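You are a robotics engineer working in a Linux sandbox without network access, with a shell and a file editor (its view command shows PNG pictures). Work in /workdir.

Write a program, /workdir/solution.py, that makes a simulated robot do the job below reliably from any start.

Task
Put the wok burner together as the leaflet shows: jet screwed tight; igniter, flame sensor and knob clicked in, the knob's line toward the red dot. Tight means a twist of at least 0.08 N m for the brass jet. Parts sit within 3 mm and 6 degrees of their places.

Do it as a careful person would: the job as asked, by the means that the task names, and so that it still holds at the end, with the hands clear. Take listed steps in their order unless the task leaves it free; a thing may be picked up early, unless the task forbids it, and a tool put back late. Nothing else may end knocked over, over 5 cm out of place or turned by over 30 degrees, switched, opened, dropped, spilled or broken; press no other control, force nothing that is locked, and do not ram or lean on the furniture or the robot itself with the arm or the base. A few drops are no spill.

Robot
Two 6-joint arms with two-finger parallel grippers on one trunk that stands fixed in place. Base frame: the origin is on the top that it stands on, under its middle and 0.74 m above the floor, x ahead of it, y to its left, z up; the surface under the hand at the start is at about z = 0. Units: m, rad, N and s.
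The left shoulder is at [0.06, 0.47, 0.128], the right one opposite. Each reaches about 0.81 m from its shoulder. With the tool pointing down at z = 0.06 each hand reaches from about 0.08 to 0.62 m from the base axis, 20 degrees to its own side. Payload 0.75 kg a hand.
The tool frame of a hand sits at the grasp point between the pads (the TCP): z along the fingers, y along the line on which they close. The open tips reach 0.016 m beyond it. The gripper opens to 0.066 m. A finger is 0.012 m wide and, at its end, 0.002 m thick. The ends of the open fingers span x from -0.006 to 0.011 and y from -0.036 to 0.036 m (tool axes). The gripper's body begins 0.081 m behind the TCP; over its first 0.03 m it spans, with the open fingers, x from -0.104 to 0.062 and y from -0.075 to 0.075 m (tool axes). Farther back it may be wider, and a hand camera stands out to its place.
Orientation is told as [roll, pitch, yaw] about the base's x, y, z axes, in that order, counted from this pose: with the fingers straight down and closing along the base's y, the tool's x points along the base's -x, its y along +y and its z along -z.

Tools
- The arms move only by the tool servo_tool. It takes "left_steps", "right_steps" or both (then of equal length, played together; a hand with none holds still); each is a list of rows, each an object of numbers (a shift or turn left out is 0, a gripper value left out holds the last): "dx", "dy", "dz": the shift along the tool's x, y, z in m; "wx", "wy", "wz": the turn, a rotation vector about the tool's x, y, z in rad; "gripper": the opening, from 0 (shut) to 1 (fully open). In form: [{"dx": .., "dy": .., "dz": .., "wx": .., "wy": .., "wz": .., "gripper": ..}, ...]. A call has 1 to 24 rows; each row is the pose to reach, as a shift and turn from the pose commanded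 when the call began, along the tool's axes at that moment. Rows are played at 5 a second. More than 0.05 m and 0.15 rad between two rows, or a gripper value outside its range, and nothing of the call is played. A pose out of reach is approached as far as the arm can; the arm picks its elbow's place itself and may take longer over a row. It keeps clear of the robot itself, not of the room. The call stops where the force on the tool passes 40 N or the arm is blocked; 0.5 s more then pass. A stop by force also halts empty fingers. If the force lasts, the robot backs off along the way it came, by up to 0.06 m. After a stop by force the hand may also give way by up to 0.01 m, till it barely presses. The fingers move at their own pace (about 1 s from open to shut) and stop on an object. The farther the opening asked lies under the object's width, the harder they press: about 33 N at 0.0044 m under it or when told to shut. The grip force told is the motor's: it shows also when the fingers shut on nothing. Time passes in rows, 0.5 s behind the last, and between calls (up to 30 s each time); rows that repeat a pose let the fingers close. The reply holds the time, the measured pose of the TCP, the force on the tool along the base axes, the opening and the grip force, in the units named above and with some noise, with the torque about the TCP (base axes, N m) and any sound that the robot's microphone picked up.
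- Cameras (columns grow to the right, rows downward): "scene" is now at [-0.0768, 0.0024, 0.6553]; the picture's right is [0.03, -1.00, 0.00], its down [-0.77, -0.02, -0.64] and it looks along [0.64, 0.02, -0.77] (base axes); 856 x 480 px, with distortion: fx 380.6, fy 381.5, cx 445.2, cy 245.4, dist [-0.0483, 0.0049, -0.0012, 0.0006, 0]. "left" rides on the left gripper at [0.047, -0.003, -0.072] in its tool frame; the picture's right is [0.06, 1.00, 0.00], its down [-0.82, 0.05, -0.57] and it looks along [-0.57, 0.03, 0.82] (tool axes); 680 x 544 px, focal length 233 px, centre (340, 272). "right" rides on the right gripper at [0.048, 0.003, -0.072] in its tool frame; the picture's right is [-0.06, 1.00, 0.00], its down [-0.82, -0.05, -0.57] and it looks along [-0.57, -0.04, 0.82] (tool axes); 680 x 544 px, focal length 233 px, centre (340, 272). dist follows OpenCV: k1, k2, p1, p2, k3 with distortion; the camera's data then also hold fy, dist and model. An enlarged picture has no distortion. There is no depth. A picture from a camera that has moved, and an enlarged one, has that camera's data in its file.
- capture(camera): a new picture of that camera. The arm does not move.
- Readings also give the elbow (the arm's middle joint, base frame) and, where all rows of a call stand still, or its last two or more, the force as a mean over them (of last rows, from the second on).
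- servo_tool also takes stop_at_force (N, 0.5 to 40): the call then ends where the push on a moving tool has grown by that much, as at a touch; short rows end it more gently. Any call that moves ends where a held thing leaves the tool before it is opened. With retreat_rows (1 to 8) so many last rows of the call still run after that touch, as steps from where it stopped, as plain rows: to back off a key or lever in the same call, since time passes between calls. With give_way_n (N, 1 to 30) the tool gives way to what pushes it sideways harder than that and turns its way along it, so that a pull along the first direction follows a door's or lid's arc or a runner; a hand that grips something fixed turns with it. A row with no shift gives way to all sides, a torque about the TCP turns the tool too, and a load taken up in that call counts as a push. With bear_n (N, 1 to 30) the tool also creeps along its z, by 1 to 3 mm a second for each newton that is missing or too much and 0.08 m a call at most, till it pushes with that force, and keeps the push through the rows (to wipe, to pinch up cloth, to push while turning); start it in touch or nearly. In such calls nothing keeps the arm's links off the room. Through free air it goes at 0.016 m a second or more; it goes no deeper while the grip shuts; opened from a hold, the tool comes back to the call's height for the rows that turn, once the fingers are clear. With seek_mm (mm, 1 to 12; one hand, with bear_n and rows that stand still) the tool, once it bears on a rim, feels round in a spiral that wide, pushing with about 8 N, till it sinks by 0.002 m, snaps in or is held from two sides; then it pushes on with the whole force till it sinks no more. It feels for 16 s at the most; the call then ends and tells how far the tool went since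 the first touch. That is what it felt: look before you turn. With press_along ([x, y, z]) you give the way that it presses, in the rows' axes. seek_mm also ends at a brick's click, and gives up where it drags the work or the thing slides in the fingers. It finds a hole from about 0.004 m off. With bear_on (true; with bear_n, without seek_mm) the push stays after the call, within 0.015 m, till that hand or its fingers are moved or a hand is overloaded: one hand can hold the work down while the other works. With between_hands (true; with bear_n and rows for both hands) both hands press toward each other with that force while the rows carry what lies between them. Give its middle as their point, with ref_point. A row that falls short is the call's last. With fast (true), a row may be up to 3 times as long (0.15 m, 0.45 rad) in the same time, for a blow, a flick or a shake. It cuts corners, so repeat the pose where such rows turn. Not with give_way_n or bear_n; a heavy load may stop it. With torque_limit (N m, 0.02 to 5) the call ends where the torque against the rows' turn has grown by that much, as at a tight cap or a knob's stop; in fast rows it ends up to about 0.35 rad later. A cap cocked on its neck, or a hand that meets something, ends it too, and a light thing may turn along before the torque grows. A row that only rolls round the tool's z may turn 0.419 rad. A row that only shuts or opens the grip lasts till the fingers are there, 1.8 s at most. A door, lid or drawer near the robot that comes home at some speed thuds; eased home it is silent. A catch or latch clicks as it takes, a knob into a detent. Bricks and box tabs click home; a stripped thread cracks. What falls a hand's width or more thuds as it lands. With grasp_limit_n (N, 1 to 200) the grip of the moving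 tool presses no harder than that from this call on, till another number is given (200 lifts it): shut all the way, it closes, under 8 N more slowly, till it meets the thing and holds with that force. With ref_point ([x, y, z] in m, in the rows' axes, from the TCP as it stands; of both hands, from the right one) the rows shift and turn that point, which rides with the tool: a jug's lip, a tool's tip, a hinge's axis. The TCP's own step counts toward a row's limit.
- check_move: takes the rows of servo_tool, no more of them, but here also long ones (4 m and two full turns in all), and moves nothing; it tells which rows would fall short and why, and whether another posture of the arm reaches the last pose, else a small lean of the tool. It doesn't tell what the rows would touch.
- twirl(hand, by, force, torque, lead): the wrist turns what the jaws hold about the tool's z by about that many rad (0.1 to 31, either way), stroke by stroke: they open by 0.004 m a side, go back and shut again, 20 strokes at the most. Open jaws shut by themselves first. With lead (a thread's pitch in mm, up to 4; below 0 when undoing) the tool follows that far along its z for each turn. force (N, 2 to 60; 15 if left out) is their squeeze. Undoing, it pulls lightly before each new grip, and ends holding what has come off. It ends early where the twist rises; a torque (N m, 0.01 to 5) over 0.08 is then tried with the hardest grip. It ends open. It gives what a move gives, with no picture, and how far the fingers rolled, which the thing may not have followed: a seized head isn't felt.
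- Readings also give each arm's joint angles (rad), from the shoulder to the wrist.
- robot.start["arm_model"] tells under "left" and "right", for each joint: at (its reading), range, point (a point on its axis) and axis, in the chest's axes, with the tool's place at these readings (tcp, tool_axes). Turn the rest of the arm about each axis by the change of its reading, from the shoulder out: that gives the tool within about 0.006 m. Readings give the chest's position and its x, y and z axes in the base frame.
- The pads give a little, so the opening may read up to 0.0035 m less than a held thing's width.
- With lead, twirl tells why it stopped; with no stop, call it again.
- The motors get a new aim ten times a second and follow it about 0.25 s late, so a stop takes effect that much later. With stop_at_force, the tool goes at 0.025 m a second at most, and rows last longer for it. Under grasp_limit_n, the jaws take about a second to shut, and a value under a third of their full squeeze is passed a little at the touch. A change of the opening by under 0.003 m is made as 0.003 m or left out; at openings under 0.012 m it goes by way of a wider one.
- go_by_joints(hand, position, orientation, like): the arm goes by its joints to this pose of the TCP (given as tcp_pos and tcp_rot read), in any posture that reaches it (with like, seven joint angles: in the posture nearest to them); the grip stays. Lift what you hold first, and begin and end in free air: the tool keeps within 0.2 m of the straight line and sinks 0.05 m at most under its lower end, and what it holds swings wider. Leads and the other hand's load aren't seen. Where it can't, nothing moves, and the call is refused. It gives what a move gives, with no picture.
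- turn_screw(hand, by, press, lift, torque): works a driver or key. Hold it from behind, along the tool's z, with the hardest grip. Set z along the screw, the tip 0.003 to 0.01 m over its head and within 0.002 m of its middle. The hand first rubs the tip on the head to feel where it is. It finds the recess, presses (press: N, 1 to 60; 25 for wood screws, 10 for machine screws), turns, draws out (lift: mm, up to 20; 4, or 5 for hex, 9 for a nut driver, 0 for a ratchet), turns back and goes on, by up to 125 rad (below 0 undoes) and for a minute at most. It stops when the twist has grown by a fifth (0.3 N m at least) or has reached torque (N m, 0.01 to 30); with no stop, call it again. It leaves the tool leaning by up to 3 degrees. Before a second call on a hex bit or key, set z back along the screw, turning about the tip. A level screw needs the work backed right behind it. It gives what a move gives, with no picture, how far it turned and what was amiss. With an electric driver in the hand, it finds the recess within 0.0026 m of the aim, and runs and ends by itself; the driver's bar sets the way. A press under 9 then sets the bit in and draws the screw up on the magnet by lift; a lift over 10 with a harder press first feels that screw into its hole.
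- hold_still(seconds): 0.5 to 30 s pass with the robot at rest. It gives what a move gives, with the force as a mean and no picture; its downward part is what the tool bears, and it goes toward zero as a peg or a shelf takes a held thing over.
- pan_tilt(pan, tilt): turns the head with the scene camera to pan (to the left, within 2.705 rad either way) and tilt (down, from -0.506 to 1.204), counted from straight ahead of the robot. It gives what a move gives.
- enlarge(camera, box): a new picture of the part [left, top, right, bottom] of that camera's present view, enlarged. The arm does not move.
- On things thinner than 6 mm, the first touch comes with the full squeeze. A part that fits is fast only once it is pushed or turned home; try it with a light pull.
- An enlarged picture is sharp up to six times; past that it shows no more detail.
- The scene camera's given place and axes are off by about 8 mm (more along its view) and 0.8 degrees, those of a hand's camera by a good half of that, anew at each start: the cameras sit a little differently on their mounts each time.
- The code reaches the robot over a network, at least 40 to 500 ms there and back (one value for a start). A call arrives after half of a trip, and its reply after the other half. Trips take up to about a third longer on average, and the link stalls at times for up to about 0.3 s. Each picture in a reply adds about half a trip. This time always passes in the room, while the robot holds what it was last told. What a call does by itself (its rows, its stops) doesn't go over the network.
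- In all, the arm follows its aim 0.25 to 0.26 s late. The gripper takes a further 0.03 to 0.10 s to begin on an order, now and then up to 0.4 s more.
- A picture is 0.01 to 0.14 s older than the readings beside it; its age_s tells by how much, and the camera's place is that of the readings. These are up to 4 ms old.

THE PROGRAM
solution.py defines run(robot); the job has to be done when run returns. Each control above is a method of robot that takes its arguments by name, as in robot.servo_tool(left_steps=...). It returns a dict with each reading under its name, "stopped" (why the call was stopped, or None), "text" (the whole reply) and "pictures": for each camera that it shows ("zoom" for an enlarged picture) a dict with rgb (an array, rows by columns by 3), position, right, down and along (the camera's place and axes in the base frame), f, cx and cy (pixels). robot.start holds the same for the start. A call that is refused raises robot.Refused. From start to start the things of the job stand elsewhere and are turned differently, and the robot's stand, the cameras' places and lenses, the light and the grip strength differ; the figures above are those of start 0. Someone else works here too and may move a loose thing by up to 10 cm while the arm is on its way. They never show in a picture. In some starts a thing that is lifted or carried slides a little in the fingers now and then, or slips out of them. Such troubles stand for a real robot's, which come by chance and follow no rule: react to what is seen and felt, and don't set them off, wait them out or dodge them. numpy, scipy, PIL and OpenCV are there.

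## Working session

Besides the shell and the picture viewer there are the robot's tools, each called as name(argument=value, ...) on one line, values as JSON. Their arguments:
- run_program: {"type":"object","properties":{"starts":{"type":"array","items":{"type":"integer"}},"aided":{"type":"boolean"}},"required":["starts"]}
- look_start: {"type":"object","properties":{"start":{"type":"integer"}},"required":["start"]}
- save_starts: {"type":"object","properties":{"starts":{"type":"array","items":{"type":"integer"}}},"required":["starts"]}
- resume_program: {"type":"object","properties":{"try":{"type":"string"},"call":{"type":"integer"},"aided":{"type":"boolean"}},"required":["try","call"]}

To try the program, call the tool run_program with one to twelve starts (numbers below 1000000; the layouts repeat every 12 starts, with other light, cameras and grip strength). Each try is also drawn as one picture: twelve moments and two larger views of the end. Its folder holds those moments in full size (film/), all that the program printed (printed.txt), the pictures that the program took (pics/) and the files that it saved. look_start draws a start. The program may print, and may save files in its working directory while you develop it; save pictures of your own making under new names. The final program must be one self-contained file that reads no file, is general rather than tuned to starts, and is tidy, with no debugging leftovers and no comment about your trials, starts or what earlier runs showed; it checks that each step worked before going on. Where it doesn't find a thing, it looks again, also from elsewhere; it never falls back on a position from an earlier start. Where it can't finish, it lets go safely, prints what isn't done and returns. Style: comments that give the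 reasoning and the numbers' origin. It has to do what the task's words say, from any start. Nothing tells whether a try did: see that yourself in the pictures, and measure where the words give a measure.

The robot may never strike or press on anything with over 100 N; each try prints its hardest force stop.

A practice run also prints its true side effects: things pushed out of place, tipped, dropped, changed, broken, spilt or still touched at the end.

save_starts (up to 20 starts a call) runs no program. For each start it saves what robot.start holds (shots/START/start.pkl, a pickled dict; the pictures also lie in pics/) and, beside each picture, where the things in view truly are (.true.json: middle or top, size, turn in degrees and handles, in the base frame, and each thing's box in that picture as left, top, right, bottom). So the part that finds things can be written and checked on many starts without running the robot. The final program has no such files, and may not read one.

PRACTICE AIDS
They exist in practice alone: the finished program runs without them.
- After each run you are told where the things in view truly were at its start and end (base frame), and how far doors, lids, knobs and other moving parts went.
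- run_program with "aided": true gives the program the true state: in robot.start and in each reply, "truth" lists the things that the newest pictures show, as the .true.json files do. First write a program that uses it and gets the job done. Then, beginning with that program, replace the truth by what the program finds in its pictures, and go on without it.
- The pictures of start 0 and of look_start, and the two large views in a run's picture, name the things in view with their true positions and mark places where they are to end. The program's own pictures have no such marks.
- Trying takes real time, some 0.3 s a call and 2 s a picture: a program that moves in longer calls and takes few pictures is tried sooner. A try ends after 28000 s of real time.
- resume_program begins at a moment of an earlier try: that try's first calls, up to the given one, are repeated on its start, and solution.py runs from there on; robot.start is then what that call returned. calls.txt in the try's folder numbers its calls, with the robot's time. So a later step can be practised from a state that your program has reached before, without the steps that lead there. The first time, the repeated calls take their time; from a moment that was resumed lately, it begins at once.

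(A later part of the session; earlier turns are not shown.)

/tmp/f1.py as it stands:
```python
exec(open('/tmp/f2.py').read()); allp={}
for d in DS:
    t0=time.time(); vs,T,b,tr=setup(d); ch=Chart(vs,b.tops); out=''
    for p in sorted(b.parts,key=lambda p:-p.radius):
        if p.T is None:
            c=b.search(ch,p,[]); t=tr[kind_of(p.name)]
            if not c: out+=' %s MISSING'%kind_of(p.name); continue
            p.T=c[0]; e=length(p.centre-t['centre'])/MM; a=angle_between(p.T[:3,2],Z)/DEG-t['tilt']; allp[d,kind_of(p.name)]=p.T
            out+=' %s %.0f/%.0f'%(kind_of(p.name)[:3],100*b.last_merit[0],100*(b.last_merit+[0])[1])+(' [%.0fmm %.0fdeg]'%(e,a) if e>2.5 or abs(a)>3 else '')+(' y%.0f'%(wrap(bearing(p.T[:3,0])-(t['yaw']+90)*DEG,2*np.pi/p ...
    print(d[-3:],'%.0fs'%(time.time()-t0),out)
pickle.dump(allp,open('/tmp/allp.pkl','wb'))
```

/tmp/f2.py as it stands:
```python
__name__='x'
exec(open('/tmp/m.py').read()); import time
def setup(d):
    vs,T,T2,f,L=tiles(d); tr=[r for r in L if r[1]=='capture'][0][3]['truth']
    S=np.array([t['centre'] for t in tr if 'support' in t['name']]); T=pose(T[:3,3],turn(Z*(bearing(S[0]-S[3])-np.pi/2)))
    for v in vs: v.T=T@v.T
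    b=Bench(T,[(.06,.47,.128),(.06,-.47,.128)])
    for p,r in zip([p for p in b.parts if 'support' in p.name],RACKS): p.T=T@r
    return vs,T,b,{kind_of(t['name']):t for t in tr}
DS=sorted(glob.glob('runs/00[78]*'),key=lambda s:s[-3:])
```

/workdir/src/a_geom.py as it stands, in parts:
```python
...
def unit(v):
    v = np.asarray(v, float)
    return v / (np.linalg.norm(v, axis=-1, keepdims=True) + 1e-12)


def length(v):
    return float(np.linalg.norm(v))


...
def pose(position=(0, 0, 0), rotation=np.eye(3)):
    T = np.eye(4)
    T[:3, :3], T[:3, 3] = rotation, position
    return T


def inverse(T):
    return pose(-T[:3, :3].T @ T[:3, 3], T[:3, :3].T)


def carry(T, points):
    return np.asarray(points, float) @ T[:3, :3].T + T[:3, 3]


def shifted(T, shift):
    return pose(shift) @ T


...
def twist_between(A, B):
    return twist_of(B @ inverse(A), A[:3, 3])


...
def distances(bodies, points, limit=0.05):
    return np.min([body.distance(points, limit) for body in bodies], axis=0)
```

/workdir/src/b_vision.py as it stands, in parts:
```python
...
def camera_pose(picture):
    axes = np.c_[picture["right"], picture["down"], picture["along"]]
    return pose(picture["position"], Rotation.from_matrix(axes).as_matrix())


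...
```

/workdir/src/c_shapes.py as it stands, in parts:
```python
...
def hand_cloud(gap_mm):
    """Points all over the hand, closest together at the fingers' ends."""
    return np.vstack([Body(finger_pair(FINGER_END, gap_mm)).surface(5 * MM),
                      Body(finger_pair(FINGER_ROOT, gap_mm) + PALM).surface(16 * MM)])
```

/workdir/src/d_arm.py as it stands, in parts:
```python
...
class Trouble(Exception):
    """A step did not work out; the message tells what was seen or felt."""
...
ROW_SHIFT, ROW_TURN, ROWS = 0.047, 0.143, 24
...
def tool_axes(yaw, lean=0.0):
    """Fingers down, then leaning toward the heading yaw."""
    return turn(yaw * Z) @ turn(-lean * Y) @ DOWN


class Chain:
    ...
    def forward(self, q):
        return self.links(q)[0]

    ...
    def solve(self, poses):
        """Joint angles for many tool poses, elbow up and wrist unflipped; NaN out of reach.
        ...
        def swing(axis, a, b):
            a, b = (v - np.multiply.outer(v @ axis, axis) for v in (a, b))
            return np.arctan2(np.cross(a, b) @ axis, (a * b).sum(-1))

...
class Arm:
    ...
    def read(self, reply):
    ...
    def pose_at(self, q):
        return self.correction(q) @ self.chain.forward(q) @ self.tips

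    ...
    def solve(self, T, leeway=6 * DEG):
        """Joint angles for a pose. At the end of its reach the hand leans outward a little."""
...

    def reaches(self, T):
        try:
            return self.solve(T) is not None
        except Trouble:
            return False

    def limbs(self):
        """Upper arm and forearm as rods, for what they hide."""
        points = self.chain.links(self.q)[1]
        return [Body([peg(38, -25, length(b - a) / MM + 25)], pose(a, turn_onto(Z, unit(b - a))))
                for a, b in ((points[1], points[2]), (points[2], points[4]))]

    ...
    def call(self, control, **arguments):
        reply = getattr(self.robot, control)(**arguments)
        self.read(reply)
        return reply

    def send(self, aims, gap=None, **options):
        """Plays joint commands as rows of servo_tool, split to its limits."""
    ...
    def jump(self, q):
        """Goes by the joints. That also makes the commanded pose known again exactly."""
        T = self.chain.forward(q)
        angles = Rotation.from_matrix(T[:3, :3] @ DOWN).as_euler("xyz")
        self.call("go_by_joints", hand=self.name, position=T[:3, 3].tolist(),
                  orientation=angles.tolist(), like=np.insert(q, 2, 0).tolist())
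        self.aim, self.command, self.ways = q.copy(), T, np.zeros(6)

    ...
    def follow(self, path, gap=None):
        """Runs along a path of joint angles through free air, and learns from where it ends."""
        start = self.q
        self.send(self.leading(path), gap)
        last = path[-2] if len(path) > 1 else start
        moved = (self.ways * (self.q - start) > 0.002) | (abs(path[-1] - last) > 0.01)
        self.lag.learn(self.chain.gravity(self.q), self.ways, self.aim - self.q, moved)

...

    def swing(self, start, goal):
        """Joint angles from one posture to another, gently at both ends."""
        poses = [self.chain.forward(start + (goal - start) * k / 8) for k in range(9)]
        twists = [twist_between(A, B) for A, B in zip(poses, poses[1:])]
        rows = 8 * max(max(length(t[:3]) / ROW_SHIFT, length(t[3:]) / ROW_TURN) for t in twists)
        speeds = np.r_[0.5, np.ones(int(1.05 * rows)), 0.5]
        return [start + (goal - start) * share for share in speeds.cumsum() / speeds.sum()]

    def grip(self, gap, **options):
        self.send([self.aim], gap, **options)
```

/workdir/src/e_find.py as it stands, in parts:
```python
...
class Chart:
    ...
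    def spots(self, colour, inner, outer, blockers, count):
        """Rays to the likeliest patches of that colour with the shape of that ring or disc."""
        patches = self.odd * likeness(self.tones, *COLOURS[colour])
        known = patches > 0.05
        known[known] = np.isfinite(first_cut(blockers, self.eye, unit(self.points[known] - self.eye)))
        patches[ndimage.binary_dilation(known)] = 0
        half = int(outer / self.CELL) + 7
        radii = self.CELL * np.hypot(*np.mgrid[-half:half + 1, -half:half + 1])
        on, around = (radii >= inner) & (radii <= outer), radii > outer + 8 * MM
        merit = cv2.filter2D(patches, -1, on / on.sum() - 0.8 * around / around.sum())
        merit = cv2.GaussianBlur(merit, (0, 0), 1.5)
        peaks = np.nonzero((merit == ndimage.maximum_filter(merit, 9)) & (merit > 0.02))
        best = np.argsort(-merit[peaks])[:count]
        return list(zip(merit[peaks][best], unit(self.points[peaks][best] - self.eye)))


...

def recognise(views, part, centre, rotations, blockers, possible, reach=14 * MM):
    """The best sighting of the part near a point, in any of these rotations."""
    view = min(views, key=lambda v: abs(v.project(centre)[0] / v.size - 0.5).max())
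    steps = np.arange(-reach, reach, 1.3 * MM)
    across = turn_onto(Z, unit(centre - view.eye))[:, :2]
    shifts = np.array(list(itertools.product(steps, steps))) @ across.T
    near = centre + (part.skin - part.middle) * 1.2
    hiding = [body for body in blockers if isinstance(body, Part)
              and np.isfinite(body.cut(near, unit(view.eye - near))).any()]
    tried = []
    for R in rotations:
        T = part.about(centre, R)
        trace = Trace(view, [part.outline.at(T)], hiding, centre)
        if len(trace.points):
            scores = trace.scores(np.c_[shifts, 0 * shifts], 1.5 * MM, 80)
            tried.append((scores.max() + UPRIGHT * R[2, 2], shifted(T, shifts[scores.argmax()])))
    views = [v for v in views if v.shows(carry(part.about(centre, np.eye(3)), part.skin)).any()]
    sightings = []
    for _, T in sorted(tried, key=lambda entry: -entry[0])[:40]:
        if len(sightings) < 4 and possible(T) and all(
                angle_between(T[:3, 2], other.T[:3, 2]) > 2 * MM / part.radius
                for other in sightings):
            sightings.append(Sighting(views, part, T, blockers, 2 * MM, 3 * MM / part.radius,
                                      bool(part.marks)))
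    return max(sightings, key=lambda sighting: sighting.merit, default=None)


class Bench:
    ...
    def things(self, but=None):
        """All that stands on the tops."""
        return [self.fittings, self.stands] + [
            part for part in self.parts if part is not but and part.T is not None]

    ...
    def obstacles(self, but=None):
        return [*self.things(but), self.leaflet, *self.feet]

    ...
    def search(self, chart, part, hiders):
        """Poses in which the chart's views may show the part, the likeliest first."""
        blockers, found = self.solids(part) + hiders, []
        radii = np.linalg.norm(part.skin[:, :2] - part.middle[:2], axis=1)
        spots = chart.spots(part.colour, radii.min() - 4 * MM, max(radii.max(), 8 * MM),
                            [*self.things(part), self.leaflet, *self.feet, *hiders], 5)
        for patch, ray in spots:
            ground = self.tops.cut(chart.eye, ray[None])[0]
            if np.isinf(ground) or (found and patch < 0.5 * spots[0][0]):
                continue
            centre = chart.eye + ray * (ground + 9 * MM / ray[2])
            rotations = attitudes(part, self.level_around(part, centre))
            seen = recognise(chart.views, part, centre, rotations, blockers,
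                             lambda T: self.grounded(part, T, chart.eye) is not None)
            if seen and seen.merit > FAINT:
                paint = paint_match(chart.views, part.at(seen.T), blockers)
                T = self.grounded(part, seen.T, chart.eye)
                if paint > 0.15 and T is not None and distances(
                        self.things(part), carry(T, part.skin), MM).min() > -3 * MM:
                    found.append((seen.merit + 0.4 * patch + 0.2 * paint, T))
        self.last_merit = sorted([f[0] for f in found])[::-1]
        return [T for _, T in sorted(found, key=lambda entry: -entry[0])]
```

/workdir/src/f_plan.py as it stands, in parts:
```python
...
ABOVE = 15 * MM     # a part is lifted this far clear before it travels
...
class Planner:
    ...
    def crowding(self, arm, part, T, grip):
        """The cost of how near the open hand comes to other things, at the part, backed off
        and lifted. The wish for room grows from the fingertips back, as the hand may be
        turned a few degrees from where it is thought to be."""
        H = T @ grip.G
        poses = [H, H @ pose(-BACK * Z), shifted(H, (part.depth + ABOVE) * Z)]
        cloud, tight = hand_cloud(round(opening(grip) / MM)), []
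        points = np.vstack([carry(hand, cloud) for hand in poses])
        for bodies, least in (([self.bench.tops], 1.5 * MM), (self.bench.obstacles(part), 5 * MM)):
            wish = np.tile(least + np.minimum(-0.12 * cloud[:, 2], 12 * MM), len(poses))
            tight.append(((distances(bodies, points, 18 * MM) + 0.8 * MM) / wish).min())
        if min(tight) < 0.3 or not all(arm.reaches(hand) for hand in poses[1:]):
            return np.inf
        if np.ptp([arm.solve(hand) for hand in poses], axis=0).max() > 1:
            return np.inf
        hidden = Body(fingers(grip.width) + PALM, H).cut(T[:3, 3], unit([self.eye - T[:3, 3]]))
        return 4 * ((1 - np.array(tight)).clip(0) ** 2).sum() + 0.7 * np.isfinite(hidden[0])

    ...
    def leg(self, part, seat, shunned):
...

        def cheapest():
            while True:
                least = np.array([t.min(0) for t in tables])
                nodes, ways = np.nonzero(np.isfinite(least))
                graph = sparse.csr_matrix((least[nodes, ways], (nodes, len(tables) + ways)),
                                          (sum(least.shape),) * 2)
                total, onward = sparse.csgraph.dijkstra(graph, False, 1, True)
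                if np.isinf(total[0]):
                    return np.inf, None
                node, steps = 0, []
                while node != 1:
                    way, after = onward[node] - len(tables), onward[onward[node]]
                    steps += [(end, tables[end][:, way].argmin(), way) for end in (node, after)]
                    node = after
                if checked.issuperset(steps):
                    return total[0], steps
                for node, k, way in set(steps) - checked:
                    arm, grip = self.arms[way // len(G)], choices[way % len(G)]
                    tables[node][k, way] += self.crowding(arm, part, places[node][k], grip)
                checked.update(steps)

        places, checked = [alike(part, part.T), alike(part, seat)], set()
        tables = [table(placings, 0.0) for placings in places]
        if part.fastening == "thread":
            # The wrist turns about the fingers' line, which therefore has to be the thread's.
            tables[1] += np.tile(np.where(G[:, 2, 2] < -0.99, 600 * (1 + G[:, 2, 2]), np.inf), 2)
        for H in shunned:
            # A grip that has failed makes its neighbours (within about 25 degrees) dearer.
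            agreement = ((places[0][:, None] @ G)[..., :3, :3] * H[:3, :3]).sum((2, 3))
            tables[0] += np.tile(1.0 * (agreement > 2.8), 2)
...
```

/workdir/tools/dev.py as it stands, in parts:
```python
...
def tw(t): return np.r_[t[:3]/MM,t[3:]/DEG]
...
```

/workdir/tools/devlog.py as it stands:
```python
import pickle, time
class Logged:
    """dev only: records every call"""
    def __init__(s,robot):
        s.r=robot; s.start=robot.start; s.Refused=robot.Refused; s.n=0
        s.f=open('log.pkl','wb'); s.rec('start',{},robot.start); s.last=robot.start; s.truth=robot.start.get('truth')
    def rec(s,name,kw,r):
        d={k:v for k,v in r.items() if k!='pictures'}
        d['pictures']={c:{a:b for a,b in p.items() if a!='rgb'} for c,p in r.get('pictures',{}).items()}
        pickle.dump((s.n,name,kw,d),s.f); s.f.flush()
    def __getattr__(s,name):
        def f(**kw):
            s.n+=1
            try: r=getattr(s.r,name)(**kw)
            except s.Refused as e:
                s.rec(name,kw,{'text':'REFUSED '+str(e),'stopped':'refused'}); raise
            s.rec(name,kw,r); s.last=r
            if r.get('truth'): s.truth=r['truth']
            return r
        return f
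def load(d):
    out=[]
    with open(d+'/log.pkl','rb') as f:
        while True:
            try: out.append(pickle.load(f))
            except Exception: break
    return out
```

View /tmp/a.png

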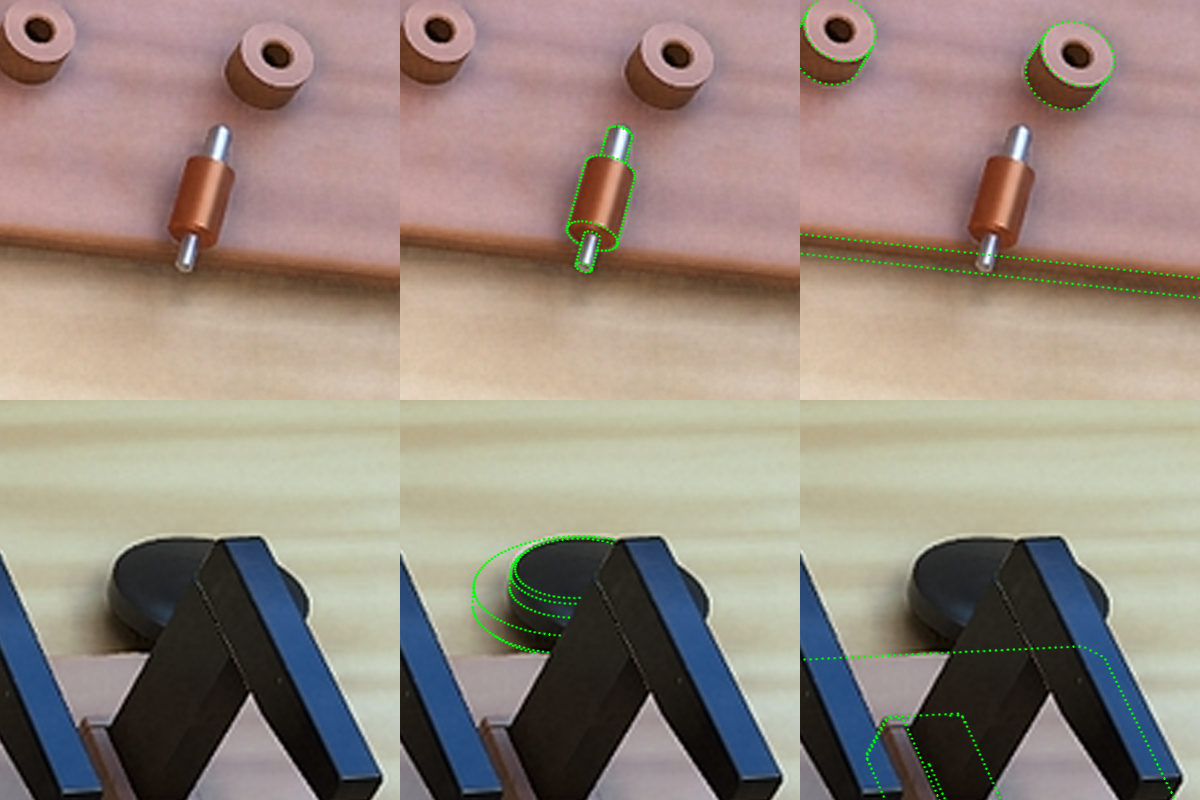

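```bash
cd /workdir && python3 - <<'E'
s=open('src/e_find.py').read()
a=s.index("        half = int(outer / self.CELL) + 7"); b=s.index("        peaks = np.nonzero")
s=s[:a]+'''        half = int(outer / self.CELL) + 9
        x, y = self.CELL * np.mgrid[-half:half + 1, -half:half + 1]
        radii, sectors = np.hypot(x, y), (np.arctan2(y, x) % np.pi * 6 / np.pi).astype(int)
        on, *around = (cv2.filter2D(patches, -1, area / area.sum()) for area in (
            (radii >= inner) & (radii <= outer),
            *((radii > outer + 8 * MM) & (sectors == k) for k in range(6))))
        # A stripe, such as the board's edge, goes on to both sides; a part does not.
        merit = cv2.GaussianBlur(on - 0.9 * np.max(around, axis=0), (0, 0), 1.5)
'''+s[b:]
s=s.replace("possible, reach=14 * MM):","possible):")
s=s.replace("    steps = np.arange(-reach, reach, 1.3 * MM)\n","    reach = np.clip(part.radius, 15 * MM, 22 * MM)     # a half hidden patch lies off the middle\n    steps = np.arange(-reach, reach, 1.4 * MM)\n")
s=s.replace("*self.feet, *hiders], 5)","*self.feet, *hiders], 6)").replace("[*self.things(part), self.leaflet, *self.feet, *hiders]","self.obstacles(part) + hiders")
open('src/e_find.py','w').write(s)

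s=open('src/f_plan.py').read()
s=s.replace('''        if min(tight) < 0.3 or not all(arm.reaches(hand) for hand in poses[1:]):
            return np.inf
        if np.ptp([arm.solve(hand) for hand in poses], axis=0).max() > 1:
            return np.inf
''','''        if min(tight) < 0.3 or not arm.reaches(poses):
            return np.inf
''')
a=s.index("        def cheapest():"); b=s.index("        places, checked =")
s=s[:a]+'''        def cheapest():
            best = np.inf, None
            for tried in itertools.count():
                least = np.array([t.min(0) for t in tables])
                nodes, ways = np.nonzero(np.isfinite(least))
                graph = sparse.csr_matrix((least[nodes, ways], (nodes, len(tables) + ways)),
                                          (sum(least.shape),) * 2)
                hope, onward = sparse.csgraph.dijkstra(graph, False, 1, True)
                if best[0] <= hope[0] + 0.004 * tried:     # ever less choosy as the search drags on
                    return best
                node, steps = 0, []
                while node != 1:
                    way, after = onward[node] - len(tables), onward[onward[node]]
                    steps += [(end, tables[end][:, way].argmin(), way) for end in (node, after)]
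                    node = after
                for node, k, way in set(steps) - checked:
                    arm, grip = self.arms[way // len(G)], choices[way % len(G)]
                    tables[node][k, way] += self.crowding(arm, part, places[node][k], grip)
                checked.update(steps)
                total = sum(tables[node][k, way] for node, k, way in steps)
                if total < best[0]:
                    best = total, steps

'''+s[b:]
s+='''
    def route(self, arm, T, gap, load):
        """Joint angles on a free way to pose T, no higher than need be, in case the load
        (points in the hand's frame) should slip out."""
        cloud = np.vstack([hand_cloud(round(gap / MM))[::2], load[::len(load) // 150 + 1]])
        bodies = [self.bench.tops, *self.bench.obstacles(arm.part)]

        def room(path):
            hands = [arm.pose_at(q) for q in path]
            points = np.vstack([carry(hand, cloud) for hand in hands])
            return distances(bodies, points, ABOVE).reshape(len(path), -1).min(1)

        ends, best = [arm.pose, T], (-np.inf, None)
        first, last = arm.q, arm.solve(T)
        at_ends = room([first, last])
        low = min(H[2, 3] for H in ends)
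        options = itertools.product(np.arange(0, 0.2, 0.02), (0, 0.05, 0.1, 0.17))
        for rise, pull in sorted(options, key=sum):
            try:
                vias = [arm.solve(shifted(H, max(low + rise - H[2, 3], 0) * Z), 0.7) for H in ends]
                middle = arm.pose_at(np.mean(vias, axis=0))
                inward = unit((arm.chain.shoulder - middle[:3, 3]) * [1, 1, 0])
                middle = shifted(middle, pull * inward + max(low + rise - middle[2, 3], 0) * Z)
                corners = [first, vias[0], arm.solve(middle, 0.7), vias[1], last]
            except Trouble:
                continue
            path = arm.swing(corners, 0.5)
            way = np.cumsum([0] + [length(b - a) for a, b in zip(path, path[1:])])
            # Near its ends the way can have no more room than they have.
            wish = np.minimum(at_ends[0] + 0.05 * way, at_ends[1] + 0.05 * (way[-1] - way))
            spare = (room(path) - np.minimum(wish, ABOVE)).min()
            if spare > best[0]:
                best = spare, corners
            if spare > -2 * MM:
                break
        if best[0] < -9 * MM:
            raise Trouble(f"the {arm.name} hand has no free way to {T[:3, 3].round(3)}")
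        return arm.swing(best[1])
'''
open('src/f_plan.py','w').write(s)

s=open('src/d_arm.py').read()
a=s.index("    def reaches(self, T):"); b=s.index("    def limbs(self)")
s=s[:a]+'''    def reaches(self, poses):
        """Whether it reaches all these poses without the wrist flipping between them."""
        try:
            return np.ptp([self.solve(T) for T in poses], axis=0).max() < 1
        except Trouble:
            return False

'''+s[b:]
a=s.index("    def swing(self, start, goal):"); b=s.index("    def grip(self")
s=s[:a]+'''    def swing(self, corners, pace=0.95):
        """Joint angles through some postures, a row apart, slower at both ends."""
        path = np.vstack([np.linspace(a, b, 5, False) for a, b in zip(corners, corners[1:])]
                         + [corners[-1]])
        poses = [self.chain.forward(q) for q in path]
        twists = [twist_between(A, B) for A, B in zip(poses, poses[1:])]
        rows = np.cumsum([0] + [max(length(t[:3]) / ROW_SHIFT, length(t[3:]) / ROW_TURN, 1e-6)
                                for t in twists])
        speeds = np.r_[0.4, np.ones(int(rows[-1] / pace + 0.3)), 0.4]
        marks = rows[-1] * speeds.cumsum() / speeds.sum()
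        return list(np.transpose([np.interp(marks, rows, angles) for angles in path.T]))

'''+s[b:]
open('src/d_arm.py','w').write(s)
E
(python3 /tmp/f1.py > /tmp/f1.out 2>&1 &) ; sed -n 1,400p runs/008_start120/out.txt; cat runs/008_start120/calls.txt | head -30; sleep 170; cat /tmp/f1.out
```

```text
swing [ 0.61 -0.42  0.16 -0.42 -0.3   0.14]
swing [-1.68  0.16 -1.78  0.73  0.05  0.03]
move [ 1.64 -1.89  3.29 -0.71 -0.19 -0.13]
  settle [0.04 1.39 0.67 0.02 0.4  0.38]
  settle [-0.93  0.74 -1.56  0.47 -0.16 -0.52]
move [-1.07 -0.14 -0.55 -0.27  0.39  0.33]
  settle [ 0.39 -1.55  0.69 -0.11 -0.3  -0.51]
  settle [ 1.67  2.77 -0.2   0.37  0.09  0.37]
swing [-0.41  1.46 -0.51  0.15 -0.02 -0.14]
[array([-3.07,  0.  ,  2.44,  0.  ]), array([-1.2 , -2.59,  3.39,  1.86]), array([ 1.94, -1.72,  5.72,  1.  ]), array([  0.26, -18.9 ,   4.49,   3.39]), array([2.05, 4.96, 2.32, 3.6 ]), array([-7.3 ,  0.  ,  7.52,  0.  ])]
swing [ 0.05  1.69  0.79  0.47 -0.06 -0.09]
swing [ 1.11 -0.69 -0.26 -0.39 -0.1  -0.32]
move [ 0.17 -0.76  2.77  0.06  0.37 -0.3 ]
  settle [ 0.21 -0.56 -1.42 -0.02 -0.11  0.47]
  settle [-0.44  0.64 -0.38 -0.11  0.05  0.05]
move [ 0.21 -0.53 -0.37 -0.14  0.06 -0.41]
  settle [-1.1  -0.03  0.2   0.23  0.02  0.24]
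  settle [ 0.28  1.15  2.01  0.15 -0.31 -0.11]
swing [ 0.   -3.13  0.05 -0.41  0.24  0.03]
[array([0.14, 0.  , 2.82, 0.  ]), array([-4.31, -2.24,  4.58,  1.57]), array([ 2.78, -2.12,  5.17,  0.7 ]), array([ -2.29, -20.41,   3.98,   2.61]), array([-1.79,  9.48,  4.2 , -6.45]), array([-0.55,  0.  ,  5.51,  0.  ])]
1 2.3 s go_by_joints
2 4.5 s go_by_joints
3 5.7 s pan_tilt
4 5.9 s capture
5 6.1 s enlarge
6 6.4 s enlarge
7 6.6 s enlarge
8 6.8 s enlarge
9 7.0 s enlarge
10 7.3 s enlarge
11 11.8 s servo_tool
12 12.0 s capture
13 14.9 s servo_tool
14 15.0 s capture
15 15.3 s enlarge
16 16.4 s servo_tool
17 17.2 s servo_tool
18 18.1 s servo_tool
19 18.9 s servo_tool
20 19.8 s servo_tool
21 20.6 s servo_tool
22 23.4 s servo_tool
23 23.5 s capture
24 27.8 s servo_tool
25 32.5 s servo_tool
26 32.6 s capture
27 35.1 s servo_tool
28 35.3 s capture
29 35.5 s enlarge
30 36.6 s servo_tool
120 10s  cov 109/0 rin 124/0 hea 120/0 y0 tub 113/0 dis 98/62 bez 103/0 cro 99/0 ign 83/0 sen 66/48 [2mm -52deg] kno 115/0 y1 jet 108/0
121 12s  cov 101/0 rin 119/0 hea 123/0 y0 tub 107/0 dis 94/0 bez 110/0 cro 102/0 ign 77/0 sen 63/50 [1mm -7deg] kno 104/0 y1 jet 90/0
122 10s  cov 108/0 rin 118/0 hea 117/0 y0 tub 111/0 dis 97/0 bez 104/0 cro 103/0 ign 59/0 [9mm -19deg] sen 68/0 [1mm -3deg] kno 91/55 y0 jet 101/0 [1mm 3deg]
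123 12s  cov 93/71 rin 113/0 hea 115/0 y-1 tub 107/0 dis 86/46 bez 98/0 cro 85/0 ign 68/0 sen 61/0 [2mm 14deg] kno 91/0 y-0 jet 99/0 [3mm 2deg]
124 13s  cov 103/0 rin 111/0 hea 117/0 y0 tub 109/99 dis 99/0 bez 105/0 cro 111/0 ign 94/0 [1mm 5deg] sen 68/0 [1mm -3deg] kno 89/0 y0 jet 104/0
125 9s  cov 108/0 rin 114/0 hea 105/0 y-0 tub 108/0 dis 85/50 bez 92/0 cro 103/0 ign 74/0 [3mm 8deg] sen 73/52 [2mm -3deg] kno 103/0 y-1 jet 112/0
126 10s  cov 83/0 rin 110/0 hea 107/0 y0 tub 101/0 dis 97/52 bez 99/0 cro 99/0 ign 71/0 sen 69/0 [2mm -12deg] kno 108/0 y-0 jet 106/0
127 10s  cov 104/0 rin 119/0 hea 121/0 y0 tub 115/0 dis 103/0 bez 104/0 cro 100/0 ign 75/0 sen 77/0 [1mm -3deg] kno 109/0 y0 jet 111/0
128 8s  cov 108/0 rin 119/0 hea 114/0 y0 tub 110/0 dis 75/53 [1mm -4deg] bez 104/0 cro 106/0 ign 84/0 [2mm 4deg] sen 84/0 [2mm 3deg] kno 102/0 y-2 jet 109/0
129 14s  cov 100/66 rin 103/0 hea 118/0 y0 tub 110/0 dis 98/0 bez 91/0 cro 91/0 ign 81/60 sen 60/50 [5mm 1deg] kno 96/0 y-2 jet 93/0
130 10s  cov 115/72 rin 121/0 hea 112/0 y-0 tub 111/0 dis 94/0 bez 102/0 cro 106/0 ign 84/0 sen 79/0 kno 104/0 y1 jet 107/0 [2mm 6deg]
131 10s  cov 119/0 rin 125/0 hea 111/0 y-1 tub 103/0 dis 86/67 bez 107/0 cro 101/0 ign 69/0 sen 75/0 kno 107/0 y-1 jet 107/0 [3mm 4deg]
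```

```bash
cd /workdir && cat > solution.py <<'E'
exec(open('/workdir/tools/dev.py').read())
from devlog import Logged
import time
def run(robot):
    robot=Logged(robot); t0=time.time(); out=open('out.txt','w')
    np.set_printoptions(precision=1)
    a=Arm(robot,'left'); b=Arm(robot,'right')
    for c in(a,b): c.jump(c.solve(pose((0.25,c.side*0.55,0.33),tool_axes(0))))
    def q():
        p=robot.enlarge(camera='left',box=[0,0,100,80])['pictures']['zoom']
        return a.chain.solve((camera_pose(p)@inverse(a.camera))[None])[0]
    T=pose((.37,.04,.12),tool_axes(-.8,.2))
    a.follow(a.swing([a.q,a.solve(T)]))
    def course(label):
        print(label,'end',1000*(a.aim-a.q),file=out)
        for k in range(4): print('     ',1000*(a.aim-q()),file=out)
        a.call('hold_still',seconds=1.5); print('  late',1000*(a.aim-q()),1000*(a.aim-a.q),file=out)
    course('swing')
    for d in(30,3,1,1,-10,-10,-10,-10,-10,-2,-2,50,2):
        a.send([a.aim+d*.001*np.ones(6)]); course('step %d'%d)
E
```

```text
(no output)
```

run_program(starts=[120])

```text
start 120: the program ran to its end; ended at 65 s after 100 calls; force stops 0; side effects: none; picture: runs/009_start120/film.png
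truly, at the start (base frame, m): grey mixing tube middle [0.274, 0.262, 0.017], turned -40.0 degrees; grey burner head middle [0.428, 0.256, 0.016], turned -93.0 degrees; large brass flame ring middle [0.423, 0.433, 0.01], turned 141.0 degrees; black cover ring middle [0.249, 0.425, 0.01], turned 109.0 degrees; small brass crown middle [0.303, -0.154, 0.013], turned -93.0 degrees; black centre disc middle [0.299, -0.239, 0.011], turned -93.0 degrees; black pan support arm middle [0.433, -0.15, 0.043], turned -3.0 degrees; black pan support arm middle [0.431, -0.21, 0.043], turned -3.0 degrees; black pan support arm middle [0.428, -0.27, 0.043], turned -3.0 degrees; black pan support arm middle [0.425, -0.33, 0.043], turned -3.0 degrees; green bezel middle [0.3, -0.329, 0.014], turned -93.0 degrees; brass jet middle [0.201, -0.178, 0.012], turned -89.0 degrees; white igniter middle [0.247, -0.155, 0.01], turned -96.0 degrees; copper flame sensor middle [0.18, -0.39, 0.002], turned -96.0 degrees; black control knob middle [0.135, -0.27, 0.003], turned 133.0 degrees; steel burner base middle [0.347, 0.044, 0.036], turned -93.0 degrees
truly, at the end (base frame, m): grey mixing tube middle [0.274, 0.262, 0.017], turned -40.0 degrees; grey burner head middle [0.428, 0.256, 0.016], turned -93.0 degrees; large brass flame ring middle [0.423, 0.433, 0.01], turned 141.0 degrees; black cover ring middle [0.249, 0.425, 0.01], turned 109.0 degrees; small brass crown middle [0.303, -0.154, 0.013], turned -93.0 degrees; black centre disc middle [0.299, -0.239, 0.011], turned -93.0 degrees; black pan support arm middle [0.433, -0.15, 0.043], turned -3.0 degrees; black pan support arm middle [0.431, -0.21, 0.043], turned -3.0 degrees; black pan support arm middle [0.428, -0.27,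 0.043], turned -3.0 degrees; black pan support arm middle [0.425, -0.33, 0.043], turned -3.0 degrees; green bezel middle [0.3, -0.329, 0.014], turned -93.0 degrees; brass jet middle [0.201, -0.178, 0.012], turned -89.0 degrees; white igniter middle [0.247, -0.155, 0.01], turned -96.0 degrees; copper flame sensor middle [0.18, -0.39, 0.002], turned -96.0 degrees; black control knob middle [0.135, -0.27, 0.003], turned 133.0 degrees; steel burner base middle [0.347, 0.044, 0.036], turned -93.0 degrees
```

```bash
cd /workdir && cat $(ls -d runs/* | tail -1)/out.txt
```

```text
swing end [  4.6  -7.7  -9.9  -1.6 -11.3   2.6]
      [  4.1  -9.5  -7.8  -3.3 -12.9   2. ]
      [  4.  -10.9  -6.   -3.1 -12.7   1.6]
      [  4.1 -11.5  -5.4  -3.2 -12.6   1.7]
      [  4.  -11.4  -5.5  -3.1 -12.6   1.7]
  late [  4.  -11.4  -5.5  -3.1 -12.5   1.7] [ 4.2 -9.9 -7.5 -1.8 -9.8  0.6]
step 30 end [ 4.3 -9.3  8.8  2.2  0.7  2.6]
      [ 3.3 -9.7  6.5  0.8  0.   2.6]
      [ 3.3 -9.8  6.6  0.8 -0.2  2.5]
      [ 3.3 -9.8  6.6  0.8 -0.2  2.5]
      [ 3.3 -9.8  6.6  0.8 -0.2  2.5]
  late [ 3.3 -9.8  6.6  0.8 -0.2  2.5] [ 3.  -9.3  6.9  2.5  0.8  2.6]
step 3 end [ 3.9 -6.8  1.2  0.5  3.4  4.6]
      [ 3.  -8.9  3.6 -0.2  1.2  3.1]
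      [ 3.  -8.9  3.6 -0.2  1.1  3.1]
      [ 3.  -8.9  3.6 -0.2  1.1  3.1]
      [ 3.  -8.9  3.6 -0.2  1.1  3.1]
  late [ 3.  -8.9  3.6 -0.2  1.1  3.1] [ 3.8 -7.6  1.7  0.4  3.3  4.6]
step 1 end [ 1.2 -8.9  3.2  1.2  1.8  1.6]
      [ 0.6 -9.6  3.6  0.7  0.8  1.2]
      [ 0.5 -9.6  2.8  0.7  0.8  1.1]
      [ 0.6 -9.6  2.9  0.7  0.7  1.1]
      [ 0.6 -9.6  2.9  0.7  0.7  1.1]
  late [ 0.5 -9.6  2.9  0.8  0.6  1.1] [ 1.2 -9.   2.7  1.2  1.5  1.6]
step 1 end [ 0.8 -7.4 -2.7  2.4  2.7  0.6]
      [ 0.8 -8.9 -0.4 -0.4  0.5  1.2]
      [ 0.9 -8.9 -0.5 -0.8  0.5  1.3]
      [ 0.9 -8.9 -0.4 -0.8  0.5  1.3]
      [ 0.9 -8.9 -0.4 -0.8  0.5  1.3]
  late [ 0.9 -8.9 -0.4 -0.9  0.5  1.4] [ 0.8 -7.5 -2.7  0.4  2.7  0.6]
step -10 end [ -1.6 -17.8 -10.1  -6.4  -2.5  -2.4]
      [ -0.9 -19.   -7.1  -6.6  -4.3  -1.6]
      [ -0.5 -19.1  -7.   -6.6  -4.3  -1. ]
      [ -0.2 -19.   -7.1  -6.6  -4.2  -0.8]
      [ -0.2 -19.   -7.1  -6.6  -4.2  -0.8]
  late [ -0.2 -19.   -7.2  -6.6  -4.2  -0.8] [ -0.4 -17.9  -8.4  -6.7  -2.7  -0.4]
step -10 end [ -2.7 -28.1  -8.6  -2.4 -10.8  -6.4]
      [ -3.1 -28.4  -7.2  -2.7 -11.8  -6.1]
      [ -3.2 -28.5  -6.9  -2.7 -11.7  -6.2]
      [ -3.2 -28.5  -6.9  -2.7 -11.7  -6.2]
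      [ -3.  -28.7  -6.7  -2.7 -11.7  -6. ]
  late [ -3.  -28.7  -6.7  -2.7 -11.6  -6. ] [ -3.  -27.7  -6.9  -2.5 -11.2  -5.4]
step -10 end [ -3.8 -38.3 -13.   -1.8  -7.   -8.4]
      [ -3.6 -39.2 -11.5  -3.   -9.4  -8.5]
      [ -3.6 -39.1 -11.3  -3.   -9.6  -8.5]
      [ -3.6 -39.1 -11.3  -3.   -9.6  -8.5]
      [ -3.6 -39.1 -11.3  -3.   -9.6  -8.5]
  late [ -3.6 -39.1 -11.3  -3.   -9.6  -8.5] [ -3.6 -38.3 -12.8  -1.7  -6.8  -8.4]
step -10 end [ -3.  -45.8 -15.5  -2.9  -4.8  -0.4]
      [ -3.3 -47.8 -13.1  -3.8  -7.4  -0.8]
      [ -3.3 -47.7 -13.1  -3.8  -7.3  -0.8]
      [ -3.3 -47.7 -13.2  -3.8  -7.3  -0.8]
      [ -3.3 -47.7 -13.2  -3.8  -7.3  -0.8]
  late [ -3.3 -47.7 -13.2  -3.8  -7.3  -0.8] [ -2.7 -45.8 -15.3  -2.8  -4.6  -0.4]
step -10 end [ -1.8 -45.1 -15.3  -5.4  -5.9  -0.4]
      [ -1.2 -46.5 -11.2  -7.4  -8.3   0. ]
      [ -1.2 -46.6  -9.7  -6.3  -8.4   0.1]
      [ -1.2 -46.5  -9.7  -6.2  -8.3   0.1]
      [ -1.  -45.4 -10.5  -6.1  -8.    0.5]
  late [ -1.  -45.3 -10.3  -6.   -8.2   0.4] [ -1.  -44.2 -11.4  -4.9  -5.5  -0.4]
step -2 end [ -1.5 -44.7 -12.7  -6.3  -7.6  -2.4]
      [ -2.1 -47.1  -9.   -6.5  -9.7  -1.6]
      [ -2.1 -47.1  -9.1  -6.4  -9.7  -1.7]
      [ -2.1 -47.1  -9.1  -6.4  -9.7  -1.6]
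      [ -2.1 -47.1  -9.1  -6.4  -9.7  -1.6]
  late [ -2.1 -47.   -8.8  -6.4 -10.   -1.6] [ -1.6 -44.7 -12.6  -6.4  -7.4  -2.4]
step -2 end [ -2.6 -46.4 -12.5  -6.7  -7.5  -2.4]
      [ -1.9 -46.1 -11.7  -7.2  -8.8  -2. ]
      [ -1.7 -46.2 -11.5  -7.2  -8.7  -1.9]
      [ -1.7 -46.2 -11.5  -7.2  -8.7  -1.9]
      [ -1.7 -46.2 -11.5  -7.2  -8.7  -1.9]
  late [ -1.7 -46.1 -11.3  -7.3  -8.9  -1.9] [ -1.2 -46.1 -10.6  -7.   -7.7  -2.4]
step 50 end [ 2.5 -3.2  3.   5.7  1.8  5.6]
      [ 2.5 -6.4  3.8  3.9 -0.2  5.8]
      [ 2.6 -6.6  3.9  3.8 -0.3  5.8]
      [ 2.6 -6.6  3.9  3.8 -0.3  5.8]
      [ 2.6 -6.6  3.9  3.8 -0.3  5.8]
  late [ 2.6 -6.6  3.9  3.8 -0.3  5.8] [ 2.2 -5.4  2.5  5.6  1.5  5.6]
step 2 end [ 2.1 -5.4 -0.5  3.2  2.5 -2.4]
      [ 2.1 -6.7 -0.2  2.2  1.3 -3. ]
      [ 2.1 -6.7 -0.1  2.2  1.2 -3. ]
      [ 2.1 -6.7 -0.1  2.2  1.2 -3. ]
      [ 2.1 -6.7 -0.1  2.2  1.2 -3. ]
  late [ 2.1 -6.7 -0.1  2.2  1.2 -3. ] [ 1.8 -5.8 -0.5  3.1  2.2 -2.4]
```

```bash
cd /workdir && cat > solution.py <<'E'
exec(open('/workdir/tools/dev.py').read())
from devlog import Logged
import time
def run(robot):
    robot=Logged(robot); t0=time.time(); out=open('out.txt','w')
    np.set_printoptions(precision=2)
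    a=Arm(robot,'left'); b=Arm(robot,'right')
    for c in(a,b): c.jump(c.solve(pose((0.25,c.side*0.55,0.33),tool_axes(0))))
    def q():
        p=robot.enlarge(camera='left',box=[0,0,100,80])['pictures']['zoom']
        return a.chain.solve((camera_pose(p)@inverse(a.camera))[None])[0]
    T=pose((.37,.04,.16),tool_axes(-.8,.2))
    a.follow(a.swing([a.q,a.solve(T)]))
    def series(label,f,n=10):
        print(label,file=out)
        for k in range(n):
            f(); Q=q(); print('  ',(1000*(a.aim-Q)).round(1),tw(twist_between(a.chain.forward(a.aim),a.chain.forward(Q))),file=out)
    series('zero row',lambda:robot.servo_tool(left_steps=[{'dx':0}]))
    series('3 zero rows',lambda:robot.servo_tool(left_steps=[{'dx':0}]*3),6)
    series('tiny',lambda:a.send([a.aim+.0001]))
    series('10 mrad',lambda:a.send([a.aim+.01]))
    series('-10 mrad + 2 holds',lambda:a.send([a.aim-.01]*3),12)
    series('10 mrad stop_at_force',lambda:a.send([a.aim+.01],stop_at_force=35),10)
    series('-10 jump',lambda:a.jump(a.aim-.01),10)
E
```

```text
(no output)
```

run_program(starts=[120], aided=true)

```text
start 120: the program ran to its end; ended at 91 s after 139 calls; force stops 0; side effects: none; picture: runs/010_start120/film.png
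truly, at the start (base frame, m): grey mixing tube middle [0.274, 0.262, 0.017], turned -40.0 degrees; grey burner head middle [0.428, 0.256, 0.016], turned -93.0 degrees; large brass flame ring middle [0.423, 0.433, 0.01], turned 141.0 degrees; black cover ring middle [0.249, 0.425, 0.01], turned 109.0 degrees; small brass crown middle [0.303, -0.154, 0.013], turned -93.0 degrees; black centre disc middle [0.299, -0.239, 0.011], turned -93.0 degrees; black pan support arm middle [0.433, -0.15, 0.043], turned -3.0 degrees; black pan support arm middle [0.431, -0.21, 0.043], turned -3.0 degrees; black pan support arm middle [0.428, -0.27, 0.043], turned -3.0 degrees; black pan support arm middle [0.425, -0.33, 0.043], turned -3.0 degrees; green bezel middle [0.3, -0.329, 0.014], turned -93.0 degrees; brass jet middle [0.201, -0.178, 0.012], turned -89.0 degrees; white igniter middle [0.247, -0.155, 0.01], turned -96.0 degrees; copper flame sensor middle [0.18, -0.39, 0.002], turned -96.0 degrees; black control knob middle [0.135, -0.27, 0.003], turned 133.0 degrees; steel burner base middle [0.347, 0.044, 0.036], turned -93.0 degrees
truly, at the end (base frame, m): grey mixing tube middle [0.274, 0.262, 0.017], turned -40.0 degrees; grey burner head middle [0.428, 0.256, 0.016], turned -93.0 degrees; large brass flame ring middle [0.423, 0.433, 0.01], turned 141.0 degrees; black cover ring middle [0.249, 0.425, 0.01], turned 109.0 degrees; small brass crown middle [0.303, -0.154, 0.013], turned -93.0 degrees; black centre disc middle [0.299, -0.239, 0.011], turned -93.0 degrees; black pan support arm middle [0.433, -0.15, 0.043], turned -3.0 degrees; black pan support arm middle [0.431, -0.21, 0.043], turned -3.0 degrees; black pan support arm middle [0.428, -0.27,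 0.043], turned -3.0 degrees; black pan support arm middle [0.425, -0.33, 0.043], turned -3.0 degrees; green bezel middle [0.3, -0.329, 0.014], turned -93.0 degrees; brass jet middle [0.201, -0.178, 0.012], turned -89.0 degrees; white igniter middle [0.247, -0.155, 0.01], turned -96.0 degrees; copper flame sensor middle [0.18, -0.39, 0.002], turned -96.0 degrees; black control knob middle [0.135, -0.27, 0.003], turned 133.0 degrees; steel burner base middle [0.347, 0.044, 0.036], turned -93.0 degrees
```

```bash
cd /workdir && cat $(ls -d runs/* | tail -1)/out.txt
```

```text
zero row
   [  4.1 -11.6  -4.2  -2.1 -12.6   5.2] [-0.04  3.18 -8.17  1.3   0.99 -0.03]
   [  4.1 -11.6  -4.2  -2.1 -12.6   5.2] [-0.04  3.18 -8.17  1.3   0.99 -0.03]
   [  4.1 -11.6  -4.2  -2.  -12.5   5.2] [-0.04  3.18 -8.16  1.3   0.98 -0.03]
   [  4.1 -11.6  -4.2  -2.  -12.5   5.2] [-0.04  3.18 -8.16  1.3   0.98 -0.03]
   [  4.1 -11.6  -4.2  -2.1 -12.5   5.2] [-0.04  3.18 -8.16  1.3   0.99 -0.03]
   [  4.1 -11.6  -4.2  -2.1 -12.5   5.2] [-0.04  3.18 -8.16  1.3   0.98 -0.03]
   [  4.1 -11.6  -4.2  -2.1 -12.5   5.2] [-0.04  3.18 -8.16  1.3   0.98 -0.03]
   [  4.1 -11.6  -4.2  -2.1 -12.5   5.2] [-0.04  3.18 -8.16  1.3   0.98 -0.03]
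   [  4.1 -11.6  -4.2  -2.1 -12.5   5.2] [-0.04  3.18 -8.16  1.3   0.98 -0.03]
   [  4.1 -11.6  -4.3  -2.1 -12.4   5.2] [-0.03  3.17 -8.16  1.3   0.98 -0.03]
3 zero rows
   [  4.1 -11.6  -4.3  -2.1 -12.4   5.2] [-0.03  3.17 -8.16  1.3   0.98 -0.03]
   [  4.1 -11.6  -4.3  -2.1 -12.4   5.2] [-0.03  3.17 -8.16  1.3   0.98 -0.03]
   [  4.1 -11.6  -4.3  -2.1 -12.4   5.2] [-0.03  3.17 -8.16  1.3   0.98 -0.03]
   [  4.1 -11.6  -4.3  -2.1 -12.4   5.2] [-0.03  3.17 -8.16  1.3   0.98 -0.03]
   [  4.1 -11.5  -4.3  -2.1 -12.4   5.2] [-0.03  3.17 -8.16  1.3   0.98 -0.03]
   [  4.1 -11.5  -4.3  -2.1 -12.4   5.2] [-0.03  3.17 -8.16  1.3   0.98 -0.03]
tiny
   [  4.2 -11.4  -4.2  -2.  -12.3   5.3] [ 0.04  3.19 -8.06  1.29  0.97 -0.03]
   [  3.4 -11.5  -4.7  -1.7  -8.5   4.7] [ 0.11  2.44 -8.09  1.14  0.85 -0.06]
   [  3.5 -11.4  -4.6  -1.6  -8.4   4.8] [ 0.18  2.46 -8.    1.13  0.84 -0.06]
   [  3.6 -11.3  -4.5  -1.5  -8.3   4.9] [ 0.26  2.48 -7.91  1.12  0.82 -0.06]
   [  1.5 -11.6  -2.4  -1.7  -6.9   2.8] [-0.3   1.22 -7.35  0.95  0.74 -0.06]
   [  1.6 -11.5  -2.3  -1.6  -6.8   2.9] [-0.22  1.24 -7.26  0.94  0.73 -0.06]
   [  1.7 -11.4  -2.2  -1.5  -6.7   3. ] [-0.14  1.26 -7.16  0.93  0.71 -0.06]
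   [  1.8 -11.3  -2.1  -1.4  -6.6   3.1] [-0.07  1.27 -7.07  0.92  0.7  -0.06]
   [  1.9 -11.2  -2.   -1.3  -6.5   3.2] [ 0.01  1.29 -6.98  0.91  0.68 -0.06]
   [  2.  -11.1  -1.9  -1.2  -6.4   3.3] [ 0.09  1.3  -6.88  0.9   0.66 -0.06]
10 mrad
   [ 1.4 -2.  -4.6  0.2  5.1  2.7] [ 0.78  0.27 -2.42  0.1   0.02 -0.08]
   [ 0.3 -4.4 -0.3  2.5  1.2  1.3] [ 0.74  0.08 -2.36  0.25 -0.02 -0.06]
   [-0.  -7.1  3.8  3.7 -2.3  1.5] [ 0.9  -0.05 -2.53  0.39 -0.01 -0.09]
   [ 1.6 -4.5 -2.2  0.5  2.3  3.8] [ 0.81  0.43 -2.99  0.24  0.09 -0.13]
   [ 0.9 -7.7  3.4  0.6 -3.5  3.5] [ 0.58  0.19 -2.96  0.4   0.19 -0.15]
   [ 1.1 -3.  -1.7  2.8  6.2  3.7] [ 1.41 -0.16 -1.98  0.01 -0.19 -0.15]
   [ 0.8 -5.  -0.7  3.2  2.6  4.1] [ 1.04  0.22 -2.74  0.24 -0.07 -0.21]
   [ 1.5 -7.   2.5  2.5  1.5 -2.5] [ 1.49 -0.07 -2.81  0.23 -0.03  0.21]
   [ 4.  -5.3  1.5 -0.1  2.8  1.2] [ 2.15  0.26 -2.23  0.04  0.03  0.17]
   [ -0.2 -10.9   4.6   4.8  -2.9  -3.6] [ 0.87  0.21 -4.1   0.61  0.02  0.14]
-10 mrad + 2 holds
   [ -2.9 -20.4  -5.2  -3.3 -10.9  -7.2] [ -3.81   2.41 -11.43   1.75   1.19   0.24]
   [ -5.1 -30.7  -9.4   0.2  -5.2 -10.2] [ -4.17   2.18 -18.06   2.28   1.29   0.27]
   [ -3.6 -41.2 -14.6  -4.7  -1.5  -8.6] [ -4.64   2.43 -25.08   2.7    1.91   0.32]
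   [ -1.6 -49.7  -8.   -3.6  -8.6  -0.5] [ -3.42   2.65 -27.75   3.13   2.16  -0.05]
   [ -5.1 -46.9 -14.2   1.1  -6.5  -5.7] [ -4.5    2.62 -28.48   3.32   2.01   0.02]
   [ -4.  -46.6 -10.6  -1.7  -4.4  -5.5] [ -3.6    1.11 -27.56   2.92   2.     0.08]
   [ -4.1 -42.2 -18.7  -1.5   0.7  -4.9] [ -3.78   1.35 -28.03   2.83   1.98   0.05]
   [ -2.9 -47.9  -9.9  -3.8  -9.4  -3.4] [ -3.42   0.99 -28.67   3.06   2.34   0.04]
   [ -3.1 -47.9  -8.9  -3.6  -7.4  -4.1] [ -2.86   0.01 -28.58   2.89   2.27   0.07]
   [ -3.6 -48.5  -9.7  -1.6  -8.7  -4. ] [ -2.67  -0.03 -29.48   3.06   2.3    0.03]
   [ -1.4 -45.2 -15.9  -5.1  -4.4  -2.4] [ -2.26   0.2  -29.93   2.86   2.44   0.06]
   [ -3.8 -47.9  -7.    0.7  -9.3  -4.7] [ -1.55  -1.08 -28.77   2.95   2.17   0.07]
10 mrad stop_at_force
   [  2.2 -36.8  -2.4   0.6   2.3   0.3] [  2.25  -0.92 -20.54   1.74   1.2    0.11]
   [  1.3 -27.2  -2.1   2.4   4.3  -1.2] [  1.98  -0.78 -15.07   1.25   0.72   0.14]
   [  0.7 -17.4   4.    3.6   1.2  -1.7] [ 1.9  -0.85 -7.81  0.68  0.24  0.14]
   [ 2.8 -6.2 -1.7  0.9  3.4 -0.5] [ 1.68  0.45 -3.75  0.24  0.1   0.18]
   [ 2.3 -6.  -2.5  2.6  1.9 -0.4] [ 1.45  0.94 -3.91  0.4   0.09  0.15]
   [ 2.9 -6.6  0.2  2.3  0.4  0.6] [ 1.8   0.84 -3.35  0.36  0.07  0.13]
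   [ 2.6 -4.8 -1.5  2.9  5.1 -0.2] [ 2.02  0.4  -2.9   0.15 -0.1   0.15]
   [ 3.3 -3.5 -1.9  2.3  4.1  1.1] [ 2.04  0.76 -2.33  0.13 -0.08  0.12]
   [ 0.8 -4.2 -6.4  3.7  7.  -0.6] [ 0.91  0.65 -4.07  0.28 -0.07  0.07]
   [ 3.  -5.8 -3.9  0.3  3.7  2.7] [ 1.24  1.01 -4.06  0.3   0.16  0.02]
-10 jump
   [ -4.  -17.7 -12.2  -2.5  -4.6  -5.2] [ -4.2    2.14 -12.56   1.63   1.14   0.07]
   [ -4.5 -27.9  -8.9   0.4  -8.3  -6.8] [ -3.9    2.11 -16.95   2.22   1.34   0.12]
   [ -2.7 -37.5 -11.   -2.1  -8.6  -5.1] [ -3.73   2.55 -22.72   2.71   1.85   0.14]
   [ -2.8 -49.   -4.3  -2.7 -14.2  -6. ] [ -3.51   1.78 -26.96   3.17   2.23   0.18]
   [ -3.9 -44.  -15.4  -2.2  -3.2  -7.5] [ -3.81   1.36 -27.96   2.91   2.1    0.21]
   [ -2.7 -43.4 -17.1  -3.7  -2.7  -6.9] [ -3.45   1.3  -28.46   2.86   2.22   0.24]
   [ -4.7 -49.6  -7.4   0.2 -13.   -9.3] [ -3.37   0.57 -29.15   3.27   2.31   0.27]
   [ -2.6 -48.6 -10.7  -2.5  -9.3  -5.4] [ -2.59   0.42 -29.89   3.1    2.41   0.17]
   [ -1.4 -46.2 -12.   -4.4  -4.3  -3.2] [ -1.7   -0.4  -29.15   2.74   2.31   0.1 ]
   [ -1.5 -48.6  -8.5  -5.1 -10.8  -3.6] [ -1.79  -0.53 -29.77   2.94   2.56   0.13]
```

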